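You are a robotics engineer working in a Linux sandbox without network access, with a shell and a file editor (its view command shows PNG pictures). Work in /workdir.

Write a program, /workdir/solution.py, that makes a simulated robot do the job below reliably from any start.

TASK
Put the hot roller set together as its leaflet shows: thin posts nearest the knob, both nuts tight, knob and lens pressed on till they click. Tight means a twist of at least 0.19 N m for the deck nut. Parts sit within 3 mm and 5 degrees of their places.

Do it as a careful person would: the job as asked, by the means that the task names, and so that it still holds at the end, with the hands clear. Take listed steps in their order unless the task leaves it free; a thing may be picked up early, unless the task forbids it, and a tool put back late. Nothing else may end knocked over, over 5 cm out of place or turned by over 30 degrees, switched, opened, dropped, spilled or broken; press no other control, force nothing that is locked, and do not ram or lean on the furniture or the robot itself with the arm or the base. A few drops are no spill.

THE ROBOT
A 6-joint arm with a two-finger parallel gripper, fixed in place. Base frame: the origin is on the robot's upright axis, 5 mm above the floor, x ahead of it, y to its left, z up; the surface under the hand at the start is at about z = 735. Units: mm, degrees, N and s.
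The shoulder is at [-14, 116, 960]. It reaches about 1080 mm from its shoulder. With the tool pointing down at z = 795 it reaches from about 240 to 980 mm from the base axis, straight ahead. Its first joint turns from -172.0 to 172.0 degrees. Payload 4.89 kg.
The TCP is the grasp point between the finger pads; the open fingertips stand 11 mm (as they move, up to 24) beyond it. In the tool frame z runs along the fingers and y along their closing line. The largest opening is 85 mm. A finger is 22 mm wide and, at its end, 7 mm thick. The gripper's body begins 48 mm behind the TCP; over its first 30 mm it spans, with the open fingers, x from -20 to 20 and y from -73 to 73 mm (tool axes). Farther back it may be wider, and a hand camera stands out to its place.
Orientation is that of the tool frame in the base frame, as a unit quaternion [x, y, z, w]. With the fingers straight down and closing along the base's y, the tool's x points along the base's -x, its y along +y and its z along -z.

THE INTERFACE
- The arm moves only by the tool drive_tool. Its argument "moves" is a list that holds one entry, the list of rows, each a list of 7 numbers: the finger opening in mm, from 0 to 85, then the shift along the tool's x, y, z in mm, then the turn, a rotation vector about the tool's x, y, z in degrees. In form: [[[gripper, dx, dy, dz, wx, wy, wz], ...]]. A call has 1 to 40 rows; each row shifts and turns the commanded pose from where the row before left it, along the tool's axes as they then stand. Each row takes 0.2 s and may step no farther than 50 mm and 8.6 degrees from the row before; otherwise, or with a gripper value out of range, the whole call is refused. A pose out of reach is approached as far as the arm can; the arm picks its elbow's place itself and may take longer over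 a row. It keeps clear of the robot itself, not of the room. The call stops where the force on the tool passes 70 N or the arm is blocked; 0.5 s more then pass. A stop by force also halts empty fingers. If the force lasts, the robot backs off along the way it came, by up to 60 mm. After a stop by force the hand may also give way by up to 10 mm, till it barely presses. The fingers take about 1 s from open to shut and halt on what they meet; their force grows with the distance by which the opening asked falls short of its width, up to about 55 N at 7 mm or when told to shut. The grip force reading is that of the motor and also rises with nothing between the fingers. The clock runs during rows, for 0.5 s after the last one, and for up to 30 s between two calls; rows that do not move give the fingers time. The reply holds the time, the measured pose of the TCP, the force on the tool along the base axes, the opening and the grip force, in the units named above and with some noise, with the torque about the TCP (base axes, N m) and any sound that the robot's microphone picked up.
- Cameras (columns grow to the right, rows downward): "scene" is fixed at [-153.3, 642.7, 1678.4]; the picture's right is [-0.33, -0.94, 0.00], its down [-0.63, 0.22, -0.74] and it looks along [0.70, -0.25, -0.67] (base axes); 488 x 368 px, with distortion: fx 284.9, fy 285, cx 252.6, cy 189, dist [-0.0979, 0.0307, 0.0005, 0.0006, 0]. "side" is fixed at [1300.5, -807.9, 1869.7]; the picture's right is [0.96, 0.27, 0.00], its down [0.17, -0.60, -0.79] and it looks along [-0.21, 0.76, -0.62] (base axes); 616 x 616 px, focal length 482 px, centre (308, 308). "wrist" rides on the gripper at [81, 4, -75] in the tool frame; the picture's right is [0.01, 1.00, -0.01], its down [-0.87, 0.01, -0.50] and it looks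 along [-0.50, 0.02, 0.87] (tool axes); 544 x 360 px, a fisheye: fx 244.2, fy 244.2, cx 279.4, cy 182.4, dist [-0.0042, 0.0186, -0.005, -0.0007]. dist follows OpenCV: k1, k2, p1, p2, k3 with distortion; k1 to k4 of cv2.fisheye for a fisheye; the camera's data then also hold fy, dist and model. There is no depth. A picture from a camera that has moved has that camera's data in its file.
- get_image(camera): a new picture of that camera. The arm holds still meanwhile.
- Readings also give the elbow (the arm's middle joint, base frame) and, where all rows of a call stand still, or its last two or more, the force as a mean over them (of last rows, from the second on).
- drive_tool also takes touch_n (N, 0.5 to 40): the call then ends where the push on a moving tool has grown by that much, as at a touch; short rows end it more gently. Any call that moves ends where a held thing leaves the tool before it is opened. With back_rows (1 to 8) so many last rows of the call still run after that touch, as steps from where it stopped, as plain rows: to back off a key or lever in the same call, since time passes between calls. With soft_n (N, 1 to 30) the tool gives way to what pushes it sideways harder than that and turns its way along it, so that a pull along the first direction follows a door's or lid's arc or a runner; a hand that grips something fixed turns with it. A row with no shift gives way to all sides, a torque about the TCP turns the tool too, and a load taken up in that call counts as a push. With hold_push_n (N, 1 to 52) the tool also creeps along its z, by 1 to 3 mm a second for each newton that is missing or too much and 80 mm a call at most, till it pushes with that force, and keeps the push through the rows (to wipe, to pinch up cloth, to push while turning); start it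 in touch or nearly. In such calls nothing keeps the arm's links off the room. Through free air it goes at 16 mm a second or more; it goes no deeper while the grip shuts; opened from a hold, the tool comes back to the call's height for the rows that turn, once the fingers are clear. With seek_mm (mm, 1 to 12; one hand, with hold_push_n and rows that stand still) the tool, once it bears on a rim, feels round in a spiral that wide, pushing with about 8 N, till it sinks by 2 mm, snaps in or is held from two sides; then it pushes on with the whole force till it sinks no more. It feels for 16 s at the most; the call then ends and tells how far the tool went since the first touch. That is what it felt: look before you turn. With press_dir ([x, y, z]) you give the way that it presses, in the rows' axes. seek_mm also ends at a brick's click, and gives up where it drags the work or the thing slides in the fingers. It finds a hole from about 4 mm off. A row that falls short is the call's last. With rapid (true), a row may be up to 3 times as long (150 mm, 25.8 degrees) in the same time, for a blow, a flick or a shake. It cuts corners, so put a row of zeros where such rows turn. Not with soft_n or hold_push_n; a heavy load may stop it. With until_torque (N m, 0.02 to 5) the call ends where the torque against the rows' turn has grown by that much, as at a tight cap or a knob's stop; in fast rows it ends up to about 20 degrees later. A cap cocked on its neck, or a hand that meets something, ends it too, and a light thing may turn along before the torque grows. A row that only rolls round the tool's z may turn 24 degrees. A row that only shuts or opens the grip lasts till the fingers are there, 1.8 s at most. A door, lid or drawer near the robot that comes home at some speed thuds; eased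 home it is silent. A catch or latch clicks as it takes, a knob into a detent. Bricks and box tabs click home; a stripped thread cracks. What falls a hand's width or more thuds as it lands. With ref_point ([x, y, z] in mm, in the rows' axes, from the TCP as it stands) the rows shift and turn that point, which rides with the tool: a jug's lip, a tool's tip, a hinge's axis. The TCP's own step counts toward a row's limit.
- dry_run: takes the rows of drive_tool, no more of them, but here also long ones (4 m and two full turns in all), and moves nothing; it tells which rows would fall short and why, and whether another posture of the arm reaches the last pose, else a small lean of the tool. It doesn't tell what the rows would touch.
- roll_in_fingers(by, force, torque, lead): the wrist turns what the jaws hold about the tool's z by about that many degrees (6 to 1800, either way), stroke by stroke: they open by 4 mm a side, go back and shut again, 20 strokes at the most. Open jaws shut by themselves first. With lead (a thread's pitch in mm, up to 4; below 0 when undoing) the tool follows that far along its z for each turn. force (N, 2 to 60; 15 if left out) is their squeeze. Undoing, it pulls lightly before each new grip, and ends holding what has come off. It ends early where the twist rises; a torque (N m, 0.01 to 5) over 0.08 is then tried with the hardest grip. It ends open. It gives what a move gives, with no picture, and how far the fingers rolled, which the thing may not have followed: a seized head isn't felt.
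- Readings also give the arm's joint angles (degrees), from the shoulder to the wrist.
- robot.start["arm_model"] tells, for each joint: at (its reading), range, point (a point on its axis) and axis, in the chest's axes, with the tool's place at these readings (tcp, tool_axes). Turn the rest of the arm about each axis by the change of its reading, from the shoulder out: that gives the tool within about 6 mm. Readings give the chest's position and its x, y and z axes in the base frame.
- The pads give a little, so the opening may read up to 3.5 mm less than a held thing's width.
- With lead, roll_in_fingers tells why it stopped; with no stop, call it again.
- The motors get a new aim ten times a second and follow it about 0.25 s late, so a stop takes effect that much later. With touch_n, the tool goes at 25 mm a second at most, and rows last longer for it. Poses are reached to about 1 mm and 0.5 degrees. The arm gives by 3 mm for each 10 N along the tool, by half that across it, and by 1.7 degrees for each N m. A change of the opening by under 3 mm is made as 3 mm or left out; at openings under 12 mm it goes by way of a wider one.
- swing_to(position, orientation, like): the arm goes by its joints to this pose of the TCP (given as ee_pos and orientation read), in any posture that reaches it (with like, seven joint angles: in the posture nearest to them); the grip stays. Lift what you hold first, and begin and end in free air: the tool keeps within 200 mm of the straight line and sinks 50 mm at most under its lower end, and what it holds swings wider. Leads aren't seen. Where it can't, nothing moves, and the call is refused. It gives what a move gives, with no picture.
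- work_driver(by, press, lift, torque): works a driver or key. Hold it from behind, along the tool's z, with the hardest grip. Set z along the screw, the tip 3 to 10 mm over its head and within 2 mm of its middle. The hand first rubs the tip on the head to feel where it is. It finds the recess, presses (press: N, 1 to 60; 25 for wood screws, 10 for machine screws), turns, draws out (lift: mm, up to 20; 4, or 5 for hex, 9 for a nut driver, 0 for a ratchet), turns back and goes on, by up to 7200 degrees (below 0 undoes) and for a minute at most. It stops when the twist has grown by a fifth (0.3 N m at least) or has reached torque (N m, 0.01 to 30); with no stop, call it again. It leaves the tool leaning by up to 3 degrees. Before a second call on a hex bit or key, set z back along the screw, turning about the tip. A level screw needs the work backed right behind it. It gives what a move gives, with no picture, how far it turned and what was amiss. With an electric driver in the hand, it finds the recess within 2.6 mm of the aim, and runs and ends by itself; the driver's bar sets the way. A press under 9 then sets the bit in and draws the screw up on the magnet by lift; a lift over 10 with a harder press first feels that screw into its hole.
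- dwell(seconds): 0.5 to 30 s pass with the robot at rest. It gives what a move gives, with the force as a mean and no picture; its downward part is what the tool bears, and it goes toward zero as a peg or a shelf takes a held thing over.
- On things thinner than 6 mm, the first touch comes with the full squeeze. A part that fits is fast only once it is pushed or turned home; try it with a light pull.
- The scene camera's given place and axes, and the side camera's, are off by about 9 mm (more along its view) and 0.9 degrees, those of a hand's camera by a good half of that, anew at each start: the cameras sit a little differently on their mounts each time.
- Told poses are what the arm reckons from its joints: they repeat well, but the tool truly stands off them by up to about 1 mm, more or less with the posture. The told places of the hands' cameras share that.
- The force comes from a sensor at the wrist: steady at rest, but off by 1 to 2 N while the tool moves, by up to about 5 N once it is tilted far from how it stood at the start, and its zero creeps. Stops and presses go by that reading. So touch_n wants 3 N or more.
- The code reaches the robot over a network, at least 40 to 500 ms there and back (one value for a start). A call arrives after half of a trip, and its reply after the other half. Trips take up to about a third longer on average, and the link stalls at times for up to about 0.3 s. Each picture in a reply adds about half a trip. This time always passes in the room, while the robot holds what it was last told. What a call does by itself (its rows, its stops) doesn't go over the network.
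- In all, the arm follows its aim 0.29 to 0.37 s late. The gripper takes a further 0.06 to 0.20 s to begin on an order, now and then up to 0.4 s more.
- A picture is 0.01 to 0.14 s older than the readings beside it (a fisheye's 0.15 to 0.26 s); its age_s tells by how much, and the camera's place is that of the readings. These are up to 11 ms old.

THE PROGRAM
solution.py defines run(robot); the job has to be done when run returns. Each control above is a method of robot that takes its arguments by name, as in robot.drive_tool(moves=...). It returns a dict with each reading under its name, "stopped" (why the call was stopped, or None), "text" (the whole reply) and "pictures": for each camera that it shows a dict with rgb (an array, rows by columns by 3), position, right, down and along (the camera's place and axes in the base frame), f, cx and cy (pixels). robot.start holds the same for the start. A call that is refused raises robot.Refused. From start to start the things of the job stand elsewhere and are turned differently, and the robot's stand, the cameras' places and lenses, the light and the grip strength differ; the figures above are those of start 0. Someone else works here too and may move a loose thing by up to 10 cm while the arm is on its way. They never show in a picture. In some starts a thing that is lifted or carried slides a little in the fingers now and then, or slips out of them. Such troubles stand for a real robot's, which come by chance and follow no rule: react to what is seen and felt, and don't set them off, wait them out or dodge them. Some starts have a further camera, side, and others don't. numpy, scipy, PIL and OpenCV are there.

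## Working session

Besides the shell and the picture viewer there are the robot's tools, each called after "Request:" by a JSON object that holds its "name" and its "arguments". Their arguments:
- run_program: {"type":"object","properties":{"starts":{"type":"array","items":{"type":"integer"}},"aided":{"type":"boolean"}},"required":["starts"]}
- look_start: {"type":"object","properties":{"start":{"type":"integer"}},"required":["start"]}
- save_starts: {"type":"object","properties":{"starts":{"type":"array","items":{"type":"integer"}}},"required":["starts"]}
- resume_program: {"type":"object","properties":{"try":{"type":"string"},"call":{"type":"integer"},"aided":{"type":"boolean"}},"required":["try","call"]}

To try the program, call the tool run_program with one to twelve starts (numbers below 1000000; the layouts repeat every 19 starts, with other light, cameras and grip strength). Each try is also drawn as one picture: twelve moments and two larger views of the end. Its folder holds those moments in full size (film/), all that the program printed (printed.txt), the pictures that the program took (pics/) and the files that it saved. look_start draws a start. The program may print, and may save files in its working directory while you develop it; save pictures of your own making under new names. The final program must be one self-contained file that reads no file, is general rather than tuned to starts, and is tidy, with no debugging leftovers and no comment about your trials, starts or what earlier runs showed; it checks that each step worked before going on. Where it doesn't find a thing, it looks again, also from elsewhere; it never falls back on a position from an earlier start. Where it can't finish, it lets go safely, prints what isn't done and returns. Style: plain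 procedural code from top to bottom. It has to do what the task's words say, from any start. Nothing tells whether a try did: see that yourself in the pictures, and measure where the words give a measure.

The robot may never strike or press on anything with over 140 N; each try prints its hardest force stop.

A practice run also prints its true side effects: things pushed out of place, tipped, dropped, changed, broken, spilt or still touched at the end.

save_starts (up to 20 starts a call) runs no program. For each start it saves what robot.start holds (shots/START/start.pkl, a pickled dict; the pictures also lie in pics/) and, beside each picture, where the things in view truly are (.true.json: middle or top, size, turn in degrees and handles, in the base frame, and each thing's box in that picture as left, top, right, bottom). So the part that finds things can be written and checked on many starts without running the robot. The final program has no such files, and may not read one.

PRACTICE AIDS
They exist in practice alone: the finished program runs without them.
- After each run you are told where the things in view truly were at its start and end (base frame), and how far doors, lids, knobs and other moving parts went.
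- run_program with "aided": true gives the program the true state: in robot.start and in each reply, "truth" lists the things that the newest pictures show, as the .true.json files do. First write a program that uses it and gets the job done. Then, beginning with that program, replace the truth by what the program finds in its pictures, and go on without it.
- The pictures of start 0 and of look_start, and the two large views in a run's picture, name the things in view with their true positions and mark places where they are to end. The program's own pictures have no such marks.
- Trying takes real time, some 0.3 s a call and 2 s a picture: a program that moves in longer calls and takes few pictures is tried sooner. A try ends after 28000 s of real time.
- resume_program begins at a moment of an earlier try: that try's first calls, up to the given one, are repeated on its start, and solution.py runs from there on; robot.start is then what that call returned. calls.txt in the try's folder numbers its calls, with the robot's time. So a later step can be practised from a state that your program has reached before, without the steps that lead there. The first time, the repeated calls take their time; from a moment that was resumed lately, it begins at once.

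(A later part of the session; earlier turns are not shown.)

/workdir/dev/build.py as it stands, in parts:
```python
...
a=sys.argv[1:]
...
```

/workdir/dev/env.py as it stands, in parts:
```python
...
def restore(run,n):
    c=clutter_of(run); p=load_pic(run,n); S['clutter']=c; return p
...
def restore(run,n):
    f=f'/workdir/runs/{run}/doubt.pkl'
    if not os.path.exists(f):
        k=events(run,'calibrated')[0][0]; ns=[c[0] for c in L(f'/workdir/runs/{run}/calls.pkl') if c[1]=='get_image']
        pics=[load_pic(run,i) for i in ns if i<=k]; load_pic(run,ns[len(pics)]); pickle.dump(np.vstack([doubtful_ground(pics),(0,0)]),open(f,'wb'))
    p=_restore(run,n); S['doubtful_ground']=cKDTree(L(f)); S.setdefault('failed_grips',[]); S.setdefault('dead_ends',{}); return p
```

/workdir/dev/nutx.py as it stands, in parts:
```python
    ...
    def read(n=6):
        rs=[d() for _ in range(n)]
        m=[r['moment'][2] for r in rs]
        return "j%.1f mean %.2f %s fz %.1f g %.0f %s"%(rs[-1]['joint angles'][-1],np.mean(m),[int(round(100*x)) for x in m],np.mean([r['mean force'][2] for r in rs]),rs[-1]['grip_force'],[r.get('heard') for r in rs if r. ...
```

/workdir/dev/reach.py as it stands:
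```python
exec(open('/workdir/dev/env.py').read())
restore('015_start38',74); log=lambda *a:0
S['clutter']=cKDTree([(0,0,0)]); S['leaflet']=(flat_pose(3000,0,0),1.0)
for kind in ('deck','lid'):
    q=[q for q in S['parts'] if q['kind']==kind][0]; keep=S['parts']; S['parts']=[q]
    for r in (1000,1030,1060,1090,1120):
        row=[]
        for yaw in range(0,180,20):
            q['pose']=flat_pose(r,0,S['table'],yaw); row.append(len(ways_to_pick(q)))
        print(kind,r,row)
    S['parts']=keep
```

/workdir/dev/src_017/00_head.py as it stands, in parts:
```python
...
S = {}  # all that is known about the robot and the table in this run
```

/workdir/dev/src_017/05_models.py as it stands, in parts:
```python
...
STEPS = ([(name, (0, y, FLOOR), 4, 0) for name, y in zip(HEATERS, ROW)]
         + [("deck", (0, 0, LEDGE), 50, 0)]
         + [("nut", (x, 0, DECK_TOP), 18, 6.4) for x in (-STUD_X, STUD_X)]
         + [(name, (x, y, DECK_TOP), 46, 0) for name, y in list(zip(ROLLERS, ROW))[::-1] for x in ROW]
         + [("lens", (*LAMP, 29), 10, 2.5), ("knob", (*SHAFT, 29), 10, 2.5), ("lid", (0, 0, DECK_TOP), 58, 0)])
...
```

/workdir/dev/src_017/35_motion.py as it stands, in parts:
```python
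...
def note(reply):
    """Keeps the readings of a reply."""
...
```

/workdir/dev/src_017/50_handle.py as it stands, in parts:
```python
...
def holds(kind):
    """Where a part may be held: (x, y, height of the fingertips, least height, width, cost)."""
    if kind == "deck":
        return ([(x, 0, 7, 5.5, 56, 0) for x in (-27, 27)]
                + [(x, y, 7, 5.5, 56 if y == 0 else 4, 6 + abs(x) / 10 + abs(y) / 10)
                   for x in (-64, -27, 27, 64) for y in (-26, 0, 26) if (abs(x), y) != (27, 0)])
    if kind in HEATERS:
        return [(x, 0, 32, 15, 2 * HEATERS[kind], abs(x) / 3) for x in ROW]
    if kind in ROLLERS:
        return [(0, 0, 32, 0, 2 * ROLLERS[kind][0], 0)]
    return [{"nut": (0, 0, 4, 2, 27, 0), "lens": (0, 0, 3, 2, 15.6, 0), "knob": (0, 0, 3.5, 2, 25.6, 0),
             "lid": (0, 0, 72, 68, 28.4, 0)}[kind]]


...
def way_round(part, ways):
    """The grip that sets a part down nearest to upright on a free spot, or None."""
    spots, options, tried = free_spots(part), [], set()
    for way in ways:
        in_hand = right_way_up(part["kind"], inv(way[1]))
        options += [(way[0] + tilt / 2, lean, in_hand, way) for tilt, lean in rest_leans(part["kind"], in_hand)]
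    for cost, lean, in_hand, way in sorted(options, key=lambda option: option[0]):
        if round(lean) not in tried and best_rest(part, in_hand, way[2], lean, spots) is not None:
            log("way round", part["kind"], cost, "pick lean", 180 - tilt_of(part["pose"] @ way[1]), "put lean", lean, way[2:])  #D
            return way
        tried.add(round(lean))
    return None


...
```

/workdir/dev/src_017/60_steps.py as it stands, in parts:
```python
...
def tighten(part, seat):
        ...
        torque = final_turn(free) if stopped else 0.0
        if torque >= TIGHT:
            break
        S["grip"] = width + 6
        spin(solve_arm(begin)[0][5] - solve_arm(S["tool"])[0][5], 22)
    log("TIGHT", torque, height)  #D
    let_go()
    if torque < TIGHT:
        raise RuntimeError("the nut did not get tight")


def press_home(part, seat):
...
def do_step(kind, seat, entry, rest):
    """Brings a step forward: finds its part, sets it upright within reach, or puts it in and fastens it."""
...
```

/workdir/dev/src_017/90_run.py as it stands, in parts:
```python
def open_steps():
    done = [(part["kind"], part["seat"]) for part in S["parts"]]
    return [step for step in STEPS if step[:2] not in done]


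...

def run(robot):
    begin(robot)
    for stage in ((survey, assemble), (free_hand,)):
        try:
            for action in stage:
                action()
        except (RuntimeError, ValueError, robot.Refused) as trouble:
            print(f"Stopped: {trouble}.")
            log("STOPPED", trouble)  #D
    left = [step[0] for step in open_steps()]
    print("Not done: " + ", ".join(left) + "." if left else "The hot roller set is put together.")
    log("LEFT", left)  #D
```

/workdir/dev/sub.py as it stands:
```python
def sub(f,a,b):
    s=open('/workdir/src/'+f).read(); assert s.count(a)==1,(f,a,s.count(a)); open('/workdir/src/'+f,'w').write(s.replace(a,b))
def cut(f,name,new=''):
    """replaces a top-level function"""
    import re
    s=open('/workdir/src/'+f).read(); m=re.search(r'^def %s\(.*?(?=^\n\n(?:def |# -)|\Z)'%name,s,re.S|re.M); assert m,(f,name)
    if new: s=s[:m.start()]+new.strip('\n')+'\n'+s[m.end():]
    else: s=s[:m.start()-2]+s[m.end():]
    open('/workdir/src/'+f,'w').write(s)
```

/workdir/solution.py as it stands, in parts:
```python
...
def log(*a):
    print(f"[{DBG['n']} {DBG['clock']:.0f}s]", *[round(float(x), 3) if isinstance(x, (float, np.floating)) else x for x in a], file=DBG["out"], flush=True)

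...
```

View /workdir/v/a.png

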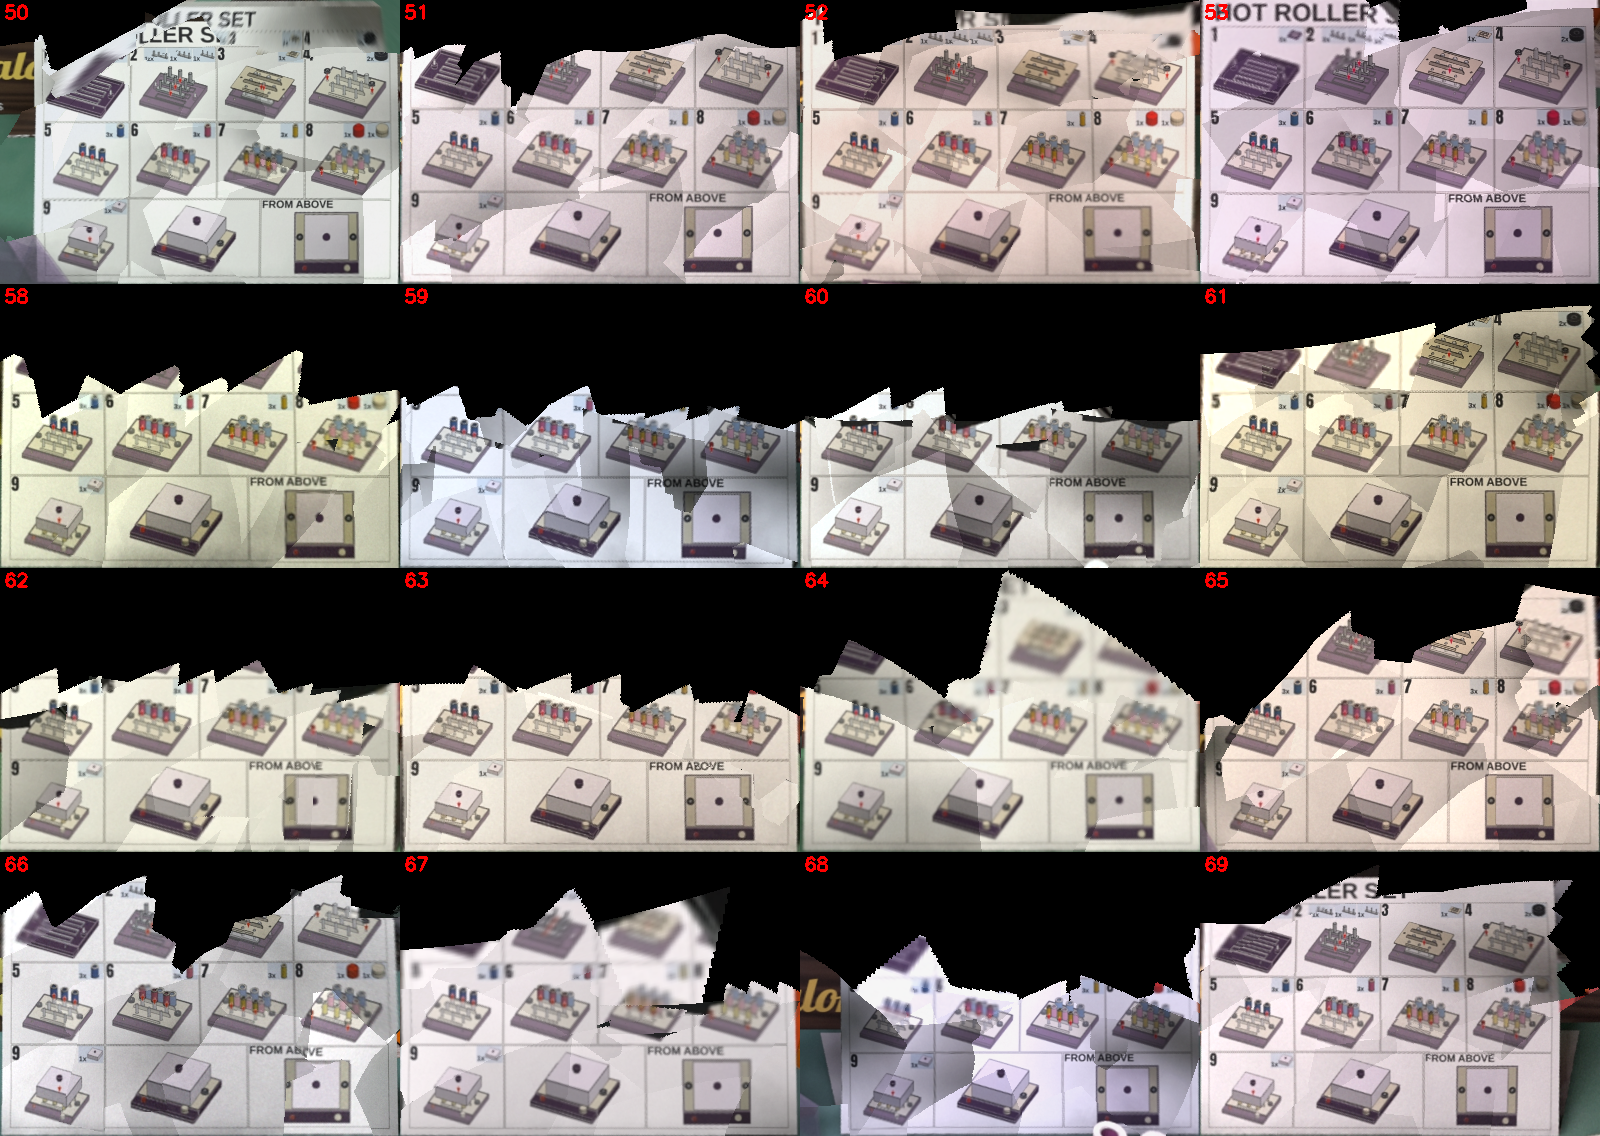

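```bash
cd /workdir && sed -i 's/(1000,1030,1060,1090,1120)/(1030,1060,1090,1120,1150,1180)/' dev/reach.py && python3 dev/reach.py; grep -h -A3 'TROUBLE' runs/015_start39/log.txt | cut -c1-200; grep 'stock deck' runs/015_start39/log.txt; for d in runs/017_*; do grep -h 'INSPECT lid' $d/log.txt; done; grep -h cpu runs/017_*/log.txt
```

```text
deck 1030 [42, 89, 79, 52, 0, 0, 51, 79, 46]
deck 1060 [32, 69, 56, 18, 0, 0, 18, 53, 34]
deck 1090 [24, 50, 32, 6, 0, 0, 2, 32, 26]
deck 1120 [13, 32, 16, 0, 0, 0, 0, 14, 17]
deck 1150 [7, 18, 4, 0, 0, 0, 0, 2, 7]
deck 1180 [5, 8, 0, 0, 0, 0, 0, 0, 1]
lid 1030 [48, 48, 46, 48, 48, 46, 48, 48, 46]
lid 1060 [28, 30, 30, 28, 30, 30, 28, 30, 30]
lid 1090 [18, 16, 16, 18, 16, 16, 18, 16, 16]
lid 1120 [6, 6, 6, 6, 6, 6, 6, 6, 6]
lid 1150 [0, 0, 0, 0, 0, 0, 0, 0, 0]
lid 1180 [0, 0, 0, 0, 0, 0, 0, 0, 0]
[88 201s] TROUBLE the deck is not where it was
[97 220s] clues deck [(array([ 969., -245.,  779.]), 0.74), (array([839., -70., 754.]), 0.68), (array([1249.,    0.,  814.]), 0.59)]
[105 238s] identify deck fill 0.584 sure 0.858 tilt 8.988 low -0.446 [ 901.31 -159.29  774.34]  [(np.float64(0.86), 10), (np.float64(0.61), 10), (np.float64(0.19), 10), (np.float64(0.18), 10), (np.flo
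[105 238s] plan deck 77 12.52 (np.float64(0.0), np.float64(13.0))
[23 47s] stock deck [982.42 221.84] -48.3 0.8 
[492 1288s] INSPECT lid 0.72 [ 1.45 -0.51 -0.42] 0.4  
[509 1172s] INSPECT lid 0.69 [-0.34 -1.13 -0.39] 0.3  
[473 1060s] INSPECT lid 0.69 [ 0.68 -0.15  0.49] 1.2  
[550 1180s] INSPECT lid 0.7 [ 1.    0.34 -0.33] 0.1  
[511 1137s] INSPECT lid 0.8 [ 0.48  0.56 -0.25] 0.1  
[540 1227s] INSPECT lid 0.62 [1.17 0.15 1.85] 1.1  
[515 1233s] INSPECT lid 0.7 [-0.59 -0.01 -0.33] 0.1  
[495 1145s] INSPECT lid 0.67 [-0.39 -0.34  0.49] 0.3  
[569 1220s] INSPECT lid 0.63 [-0.53 -0.59 -0.12] 0.1  
[557 1356s] INSPECT lid 0.69 [ 0.11 -0.   -0.01] 0.3  
[527 1287s] INSPECT lid 0.72 [-0.69  0.43  0.38] 0.4  
[543 1231s] INSPECT lid 0.66 [ 1.19 -1.21  6.31] 1.9  
[551 1243s] INSPECT lid 0.64 [-0.79  0.13 -0.33] 0.3  AGAIN
[493 1291s] cpu 158.064
[510 1174s] cpu 184.424
[474 1062s] cpu 145.835
[551 1182s] cpu 209.461
[512 1139s] cpu 178.204
[541 1229s] cpu 179.657
[516 1235s] cpu 190.904
[496 1147s] cpu 177.212
[570 1222s] cpu 194.838
[558 1358s] cpu 194.303
[528 1289s] cpu 176.539
[552 1246s] cpu 188.075
```

```bash
cd /workdir && grep -n -B2 -A2 'plan deck' runs/017_start66/log.txt | cut -c1-160 | head; grep -n 'def restore' -A12 dev/env.py; grep -n 'def clutter_of' -A10 dev/env.py; ls dev/*.py | tr '\n' ' '
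```

```text
53-[73 177s] touch 0.213
54-[77 183s] INSPECT thick heater 0.67 [-0.28 -0.27  0.83] 0.3  
55:[77 183s] plan deck 18 inf None
56-[77 183s] way round deck 22.825 pick lean 35.0 put lean 35.0 (np.float64(3.760196137405283), np.float64(16.760196137405284))
57-[79 188s] relocate deck 0.86 0.86 [-0.65 -0.69  0.    0.    0.   -0.13] 
--
62-[88 210s]    > drive_tool {'touch_n': 4} F [-1.3, -2.0, -1.3] M [0.14, -0.11, 0.22] open 3.6 
63-[88 210s] lowered deck 0.177 tilt 0.164
64:[90 213s] plan deck 184 11.73 (np.float64(0.0), np.float64(13.0))
65-[92 218s] relocate deck 0.88 0.88 [ 0.76 -0.11  0.    0.   -0.   -0.58] 
68:def restore(run,n):
69-    c=clutter_of(run); p=load_pic(run,n); S['clutter']=c; return p
70-_restore=restore
71:def restore(run,n):
72-    f=f'/workdir/runs/{run}/doubt.pkl'
73-    if not os.path.exists(f):
74-        k=events(run,'calibrated')[0][0]; ns=[c[0] for c in L(f'/workdir/runs/{run}/calls.pkl') if c[1]=='get_image']
75-        pics=[load_pic(run,i) for i in ns if i<=k]; load_pic(run,ns[len(pics)]); pickle.dump(np.vstack([doubtful_ground(pics),(0,0)]),open(f,'wb'))
76-    p=_restore(run,n); S['doubtful_ground']=cKDTree(L(f)); S.setdefault('failed_grips',[]); S.setdefault('dead_ends',{}); return p
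60:def clutter_of(run):
61-    global log
62-    f=f'/workdir/runs/{run}/clutter.pkl'
63-    if not os.path.exists(f):
64-        n=events(run,'calibrated')[0][0]; ns=[c[0] for c in L(f'/workdir/runs/{run}/calls.pkl') if c[1]=='get_image']
65-        pics=[load_pic(run,k) for k in ns if k<=n]; load_pic(run,ns[len(pics)]); S['parts']=[]; S['clutter']=cKDTree([(0,0,0)]); lg=log; log=lambda *a:0
66-        map_room(pics); log=lg; pickle.dump(S['clutter'].data,open(f,'wb'))
67-    return cKDTree(L(f))
68-def restore(run,n):
69-    c=clutter_of(run); p=load_pic(run,n); S['clutter']=c; return p
70-_restore=restore
dev/an3.py dev/ba.py dev/base.py dev/build.py dev/casebench.py dev/casemoves.py dev/debug.py dev/drop.py dev/e1.py dev/e2.py dev/e3.py dev/env.py dev/ex1.py dev/ex2.py dev/ex3.py dev/ex_base.py dev/head.py dev/heldbench.py dev/leaf.py dev/m1.py dev/meas.py dev/nutcalls.py dev/nuts.py dev/nutx.py dev/reach.py dev/seeks.py dev/short.py dev/slides.py dev/stats.py dev/sub.py dev/survey_run.py dev/t1.py dev/t2.py dev/t3.py dev/tools.py 
```

```bash
cd /workdir && python3 - <<'E'
import sys; sys.path.insert(0,'dev')
from sub import sub
sub('50_handle.py','''for y in (-26, 0, 26) if (abs(x), y) != (27, 0)])''','''for y in (-26, 0, 26) if (abs(x), y) != (27, 0)]
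                + [(x, y, 5, 5, 3, 70 + abs(x) / 10) for x in (-40, 0, 40) for y in (-81, 81)])''')
E
python3 dev/reach.py
cat > dev/lowrib.py <<'E'
real_holds = holds
def holds(kind):
    h = real_holds(kind)
    return [x for x in h if abs(x[1]) == 81] if kind == "deck" and not S.get("once") else h
def resumed():
    note(S["robot"].start)
    try:
        do_step(*open_steps()[0]); S["once"] = True
        do_step(*open_steps()[0])
    except RuntimeError as e:
        print(e)
E
python3 - <<'E'
exec(open('/workdir/dev/env.py').read())
restore('017_start66',77)
for q in S['parts']:
    if q['kind']=='thick heater': q['seat']=STEPS[2][1]
pickle.dump((77,{k:v for k,v in S.items() if k!='robot'}),open('/workdir/dev/ck.pkl','wb'))
E
python3 dev/build.py dev/lowrib.py dev/ck.pkl
```

```text
deck 1030 [63, 137, 115, 88, 42, 42, 87, 115, 79]
deck 1060 [47, 105, 82, 42, 18, 20, 42, 79, 58]
deck 1090 [33, 74, 50, 24, 0, 0, 20, 50, 41]
deck 1120 [18, 46, 28, 6, 0, 0, 6, 26, 25]
deck 1150 [10, 24, 10, 0, 0, 0, 0, 8, 10]
deck 1180 [6, 10, 2, 0, 0, 0, 0, 2, 2]
lid 1030 [48, 48, 46, 48, 48, 46, 48, 48, 46]
lid 1060 [28, 30, 30, 28, 30, 30, 28, 30, 30]
lid 1090 [18, 16, 16, 18, 16, 16, 18, 16, 16]
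lid 1120 [6, 6, 6, 6, 6, 6, 6, 6, 6]
lid 1150 [0, 0, 0, 0, 0, 0, 0, 0, 0]
lid 1180 [0, 0, 0, 0, 0, 0, 0, 0, 0]
2030 lines
```

Request:
{"name": "resume_program", "arguments": {"try": "017_start66", "call": 77}}

```text
start 66: the program ran to its end; ended at 249 s after 31 calls; force stops 0; side effects: none; picture: runs/020_start66/film.png
truly, at the start (base frame, mm): roller case middle [758.0, -245.0, 766.0], turned 173.0 degrees; thin post heater middle [600.0, 37.0, 773.0], turned -169.0 degrees; small hot roller middle [616.0, -399.0, 770.0], turned -13.0 degrees; small hot roller middle [570.0, -701.0, 770.0], turned 153.0 degrees; small hot roller middle [636.0, -468.0, 770.0], turned 94.0 degrees; medium post heater middle [756.0, 3.0, 773.0], turned 85.0 degrees; medium hot roller middle [519.0, -430.0, 770.0], turned 23.0 degrees; medium hot roller middle [653.0, -636.0, 770.0], turned 96.0 degrees; medium hot roller middle [579.0, -654.0, 770.0], turned -35.0 degrees; thick post heater middle [691.0, -16.0, 773.0], turned -103.0 degrees; large hot roller middle [449.0, -322.0, 770.0], turned -32.0 degrees; large hot roller middle [464.0, -264.0, 770.0], turned 57.0 degrees; large hot roller middle [444.0, -479.0, 770.0], turned -167.0 degrees; roller deck middle [820.0, -661.0, 753.0], turned -98.0 degrees; roller lid middle [969.0, 19.0, 786.0], turned -75.0 degrees; deck nut middle [807.0, 92.0, 750.0], turned -135.0 degrees
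truly, at the end (base frame, mm): roller case middle [758.0, -245.0, 766.0], turned 173.0 degrees; thin post heater middle [761.0, -215.0, 786.0], turned 173.0 degrees; small hot roller middle [616.0, -399.0, 770.0], turned -13.0 degrees; small hot roller middle [570.0, -701.0, 770.0], turned 153.0 degrees; small hot roller middle [636.0, -468.0, 770.0], turned 94.0 degrees; medium post heater middle [756.0, -266.0, 786.0], turned -7.0 degrees; medium hot roller middle [519.0, -430.0, 770.0], turned 23.0 degrees; medium hot roller middle [653.0, -636.0, 770.0], turned 96.0 degrees; medium hot roller middle [579.0, -654.0, 770.0], turned -35.0 degrees; thick post heater middle [750.0, -316.0, 786.0], turned 173.0 degrees; large hot roller middle [449.0, -322.0, 770.0], turned -32.0 degrees; large hot roller middle [464.0, -264.0, 770.0], turned 57.0 degrees; large hot roller middle [444.0, -479.0, 770.0], turned -167.0 degrees; roller deck middle [756.0, -266.0, 779.0], turned 173.0 degrees; roller lid middle [969.0, 19.0, 786.0], turned -75.0 degrees; deck nut middle [807.0, 92.0, 750.0], turned -135.0 degrees
```

```bash
cd /workdir && cut -c1-220 runs/020_start66/log.txt
```

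```text
[77 0s] plan deck 24 inf None
[77 0s] way round deck 78.526 pick lean 16.0 put lean 16.0 (np.float64(2.820147103053962), np.float64(15.820147103053962))
[79 187s] relocate deck 0.88 0.88 [-0.44 -1.01  0.    0.    0.   -0.12] 
[81 193s]    > drive_tool {'touch_n': 6} F [0.4, -0.7, 0.4] M [0.13, 0.02, -0.05] open 16.0 
[82 195s] gripped 3.6 2.82 [ 0.23  0.12 -0.22 -0.32 -0.02  0.02]
[83 196s] load deck 1.0
[85 198s] held deck 0.8 [ 0.25 -0.76 -0.03 -0.1  -0.06  1.09] tilt 0.47  0.8
[88 208s]    > drive_tool {'touch_n': 4} F [0.1, -1.6, 0.0] M [0.13, 0.07, 0.09] open 3.6 
[88 208s] lowered deck 0.844 tilt 0.43
[90 212s] plan deck 260 11.094 (np.float64(0.0), np.float64(13.0))
[92 217s] relocate deck 0.89 0.89 [ 0.6  -0.44 -0.   -0.   -0.   -0.29] 
[94 222s]    > drive_tool {'touch_n': 6} F [0.7, -0.6, 0.2] M [0.07, 0.09, 0.0] open 66.4 
[95 224s] gripped 52.9 52.643 [ 0.21  0.25 -0.32 -0.   -0.11  0.25]
[96 226s] load deck 1.3
[98 228s] held deck 0.88 [ 0.08  0.28 -0.08 -0.06 -0.18 -0.13] tilt 0.17  0.88
[100 235s] held deck 0.85 [-0.02 -0.13 -0.01 -0.09 -0.01  0.01] tilt 0.16  0.85
[102 238s] held deck 0.85 [-0.04  0.04  0.    0.02  0.01 -0.  ] tilt 0.45  0.85
[104 244s]    > drive_tool {'touch_n': 4} F [0.6, 0.0, 1.2] M [-0.06, 0.19, -0.02] open 52.9 stopped in row 17: the force on the tool changed by as much as was asked; the commanded pose now lies on the row's line, as far
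[104 244s] touch 0.179
[108 249s] INSPECT deck 0.8 [-0.68 -0.22  0.11] 0.0  
[108 249s] cpu 9.68
```

```bash
cd /workdir && python3 - <<'E'
import sys; sys.path.insert(0,'dev')
from sub import sub
sub('90_run.py','''        except (RuntimeError, ValueError, robot.Refused) as trouble:
            print(f"Stopped''','''        except Exception as trouble:
            print(f"Stopped''')
sub('90_run.py','''def run(robot):
''','''def run(robot):
    """Does the job; whatever happens, it then frees the hand and tells what isn't done."""
''')
E
python3 dev/build.py final && cp -r src dev/src_021 && grep -n 'log(\|off(\|#D\|open(\|pickle\|print(' solution.py; grep -n '.\{121,\}' solution.py; python3 -m pyflakes solution.py 2>&1 | head; grep -n '#' solution.py | grep -v '# ---'; python3 - <<'E'
import ast,re
s=open('/workdir/solution.py').read(); t=ast.parse(s)
for n in t.body:
    names=[n.name] if isinstance(n,ast.FunctionDef) else [x.id for a in getattr(n,'targets',[]) for x in ast.walk(a) if isinstance(x,ast.Name)]
    for k in names:
        if len(re.findall(r'\b'+k+r'\b',s))<2: print('unused',k)
    if isinstance(n,ast.FunctionDef):
        st={x.id for x in ast.walk(n) if isinstance(x,ast.Name) and isinstance(x.ctx,ast.Store)}|{a.arg for a in n.args.args}
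        ld={x.id for x in ast.walk(n) if isinstance(x,ast.Name) and isinstance(x.ctx,ast.Load)}
        if st-ld-{'_'}: print(n.name,st-ld-{'_'})
keys=set(re.findall(r'S\["(\w+)"\]',s)); print(sorted(keys))
E
```

```text
1938 lines
1678:def standoff(seat):
1707:        touched = standoff(seat)
1711:        if standoff(seat) < rest + 1.5 or S["clicked"]:
1713:        if standoff(seat) > touched - 0.7:
1715:    if standoff(seat) > rest + slack:
1734:        proud = standoff(seat) - rest
1740:        move(shifted(S["tool"], UP * (entry + 8 - standoff(seat))), 0.4)
1915:            print(f"Looking again: {trouble}.")
1936:            print(f"Stopped: {trouble}.")
1938:    print("Not done: " + ", ".join(left) + "." if left else "The hot roller set is put together.")
python3.13: No module named pyflakes
20:TIGHT, WELL_TIGHT = 0.25, 0.34  # N m; the job asks for 0.19
26:S = {}  # all that is known about the robot and the table in this run
30:# Shapes at nominal size; the size of the set at hand is measured on the case.
31:# A solid is (form, x, y, half x, half y, bottom, top, edges). Its edges say what a
32:# picture is matched on: t top outline, c top crease, b bottom outline, v sides.
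86:RESTING_TILTS = np.array([0, 90, 137, 180])  # upright, on its side, on its cone, upside down
88:# The leaflet's steps: (part, its place in the case, how high over that it enters, how high it rests unfastened).
94:SLACK = {**dict.fromkeys(COUNTS, 2.0), "nut": 5.5}  # by how much that resting height may differ
96:# Colour patches of an upright part, seen from above:
97:# (colour, wanted or unwanted, height, form, outer half size, inner half size).
way_round {'cost'}
['balance', 'calibrated', 'case', 'chances', 'clicked', 'cloth', 'clutter', 'dead_ends', 'doubtful_ground', 'failed_grips', 'force', 'grip', 'held', 'in_hand', 'leaflet', 'limits', 'links', 'mount', 'mount_error', 'opening', 'outline', 'parts', 'robot', 'scale', 'shoulder', 'snapped', 'table', 'taken_at', 'tool', 'width']
```

```bash
cd /workdir && python3 - <<'E'
import sys; sys.path.insert(0,'dev')
from sub import sub
sub('50_handle.py','for cost, lean, in_hand, way in sorted(options','for _, lean, in_hand, way in sorted(options')
sub('50_handle.py','log("way round", part["kind"], cost,','log("way round", part["kind"], _,')
sub('60_steps.py','''        raise RuntimeError("the nut did not get tight")
''','''        raise RuntimeError("the nut did not get tight")
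    print(f"Nut tightened with {torque:.2f} N m.")
''')
E
python3 dev/build.py final && rm -r dev/src_021 && cp -r src dev/src_021 && md5sum solution.py; ls runs/017_start58
```

```text
1939 lines
75c17f3fd6be885627c7d89d71404187  solution.py
calls.pkl
calls.txt
film
film.png
log.txt
pics
printed.txt
solution.py
```

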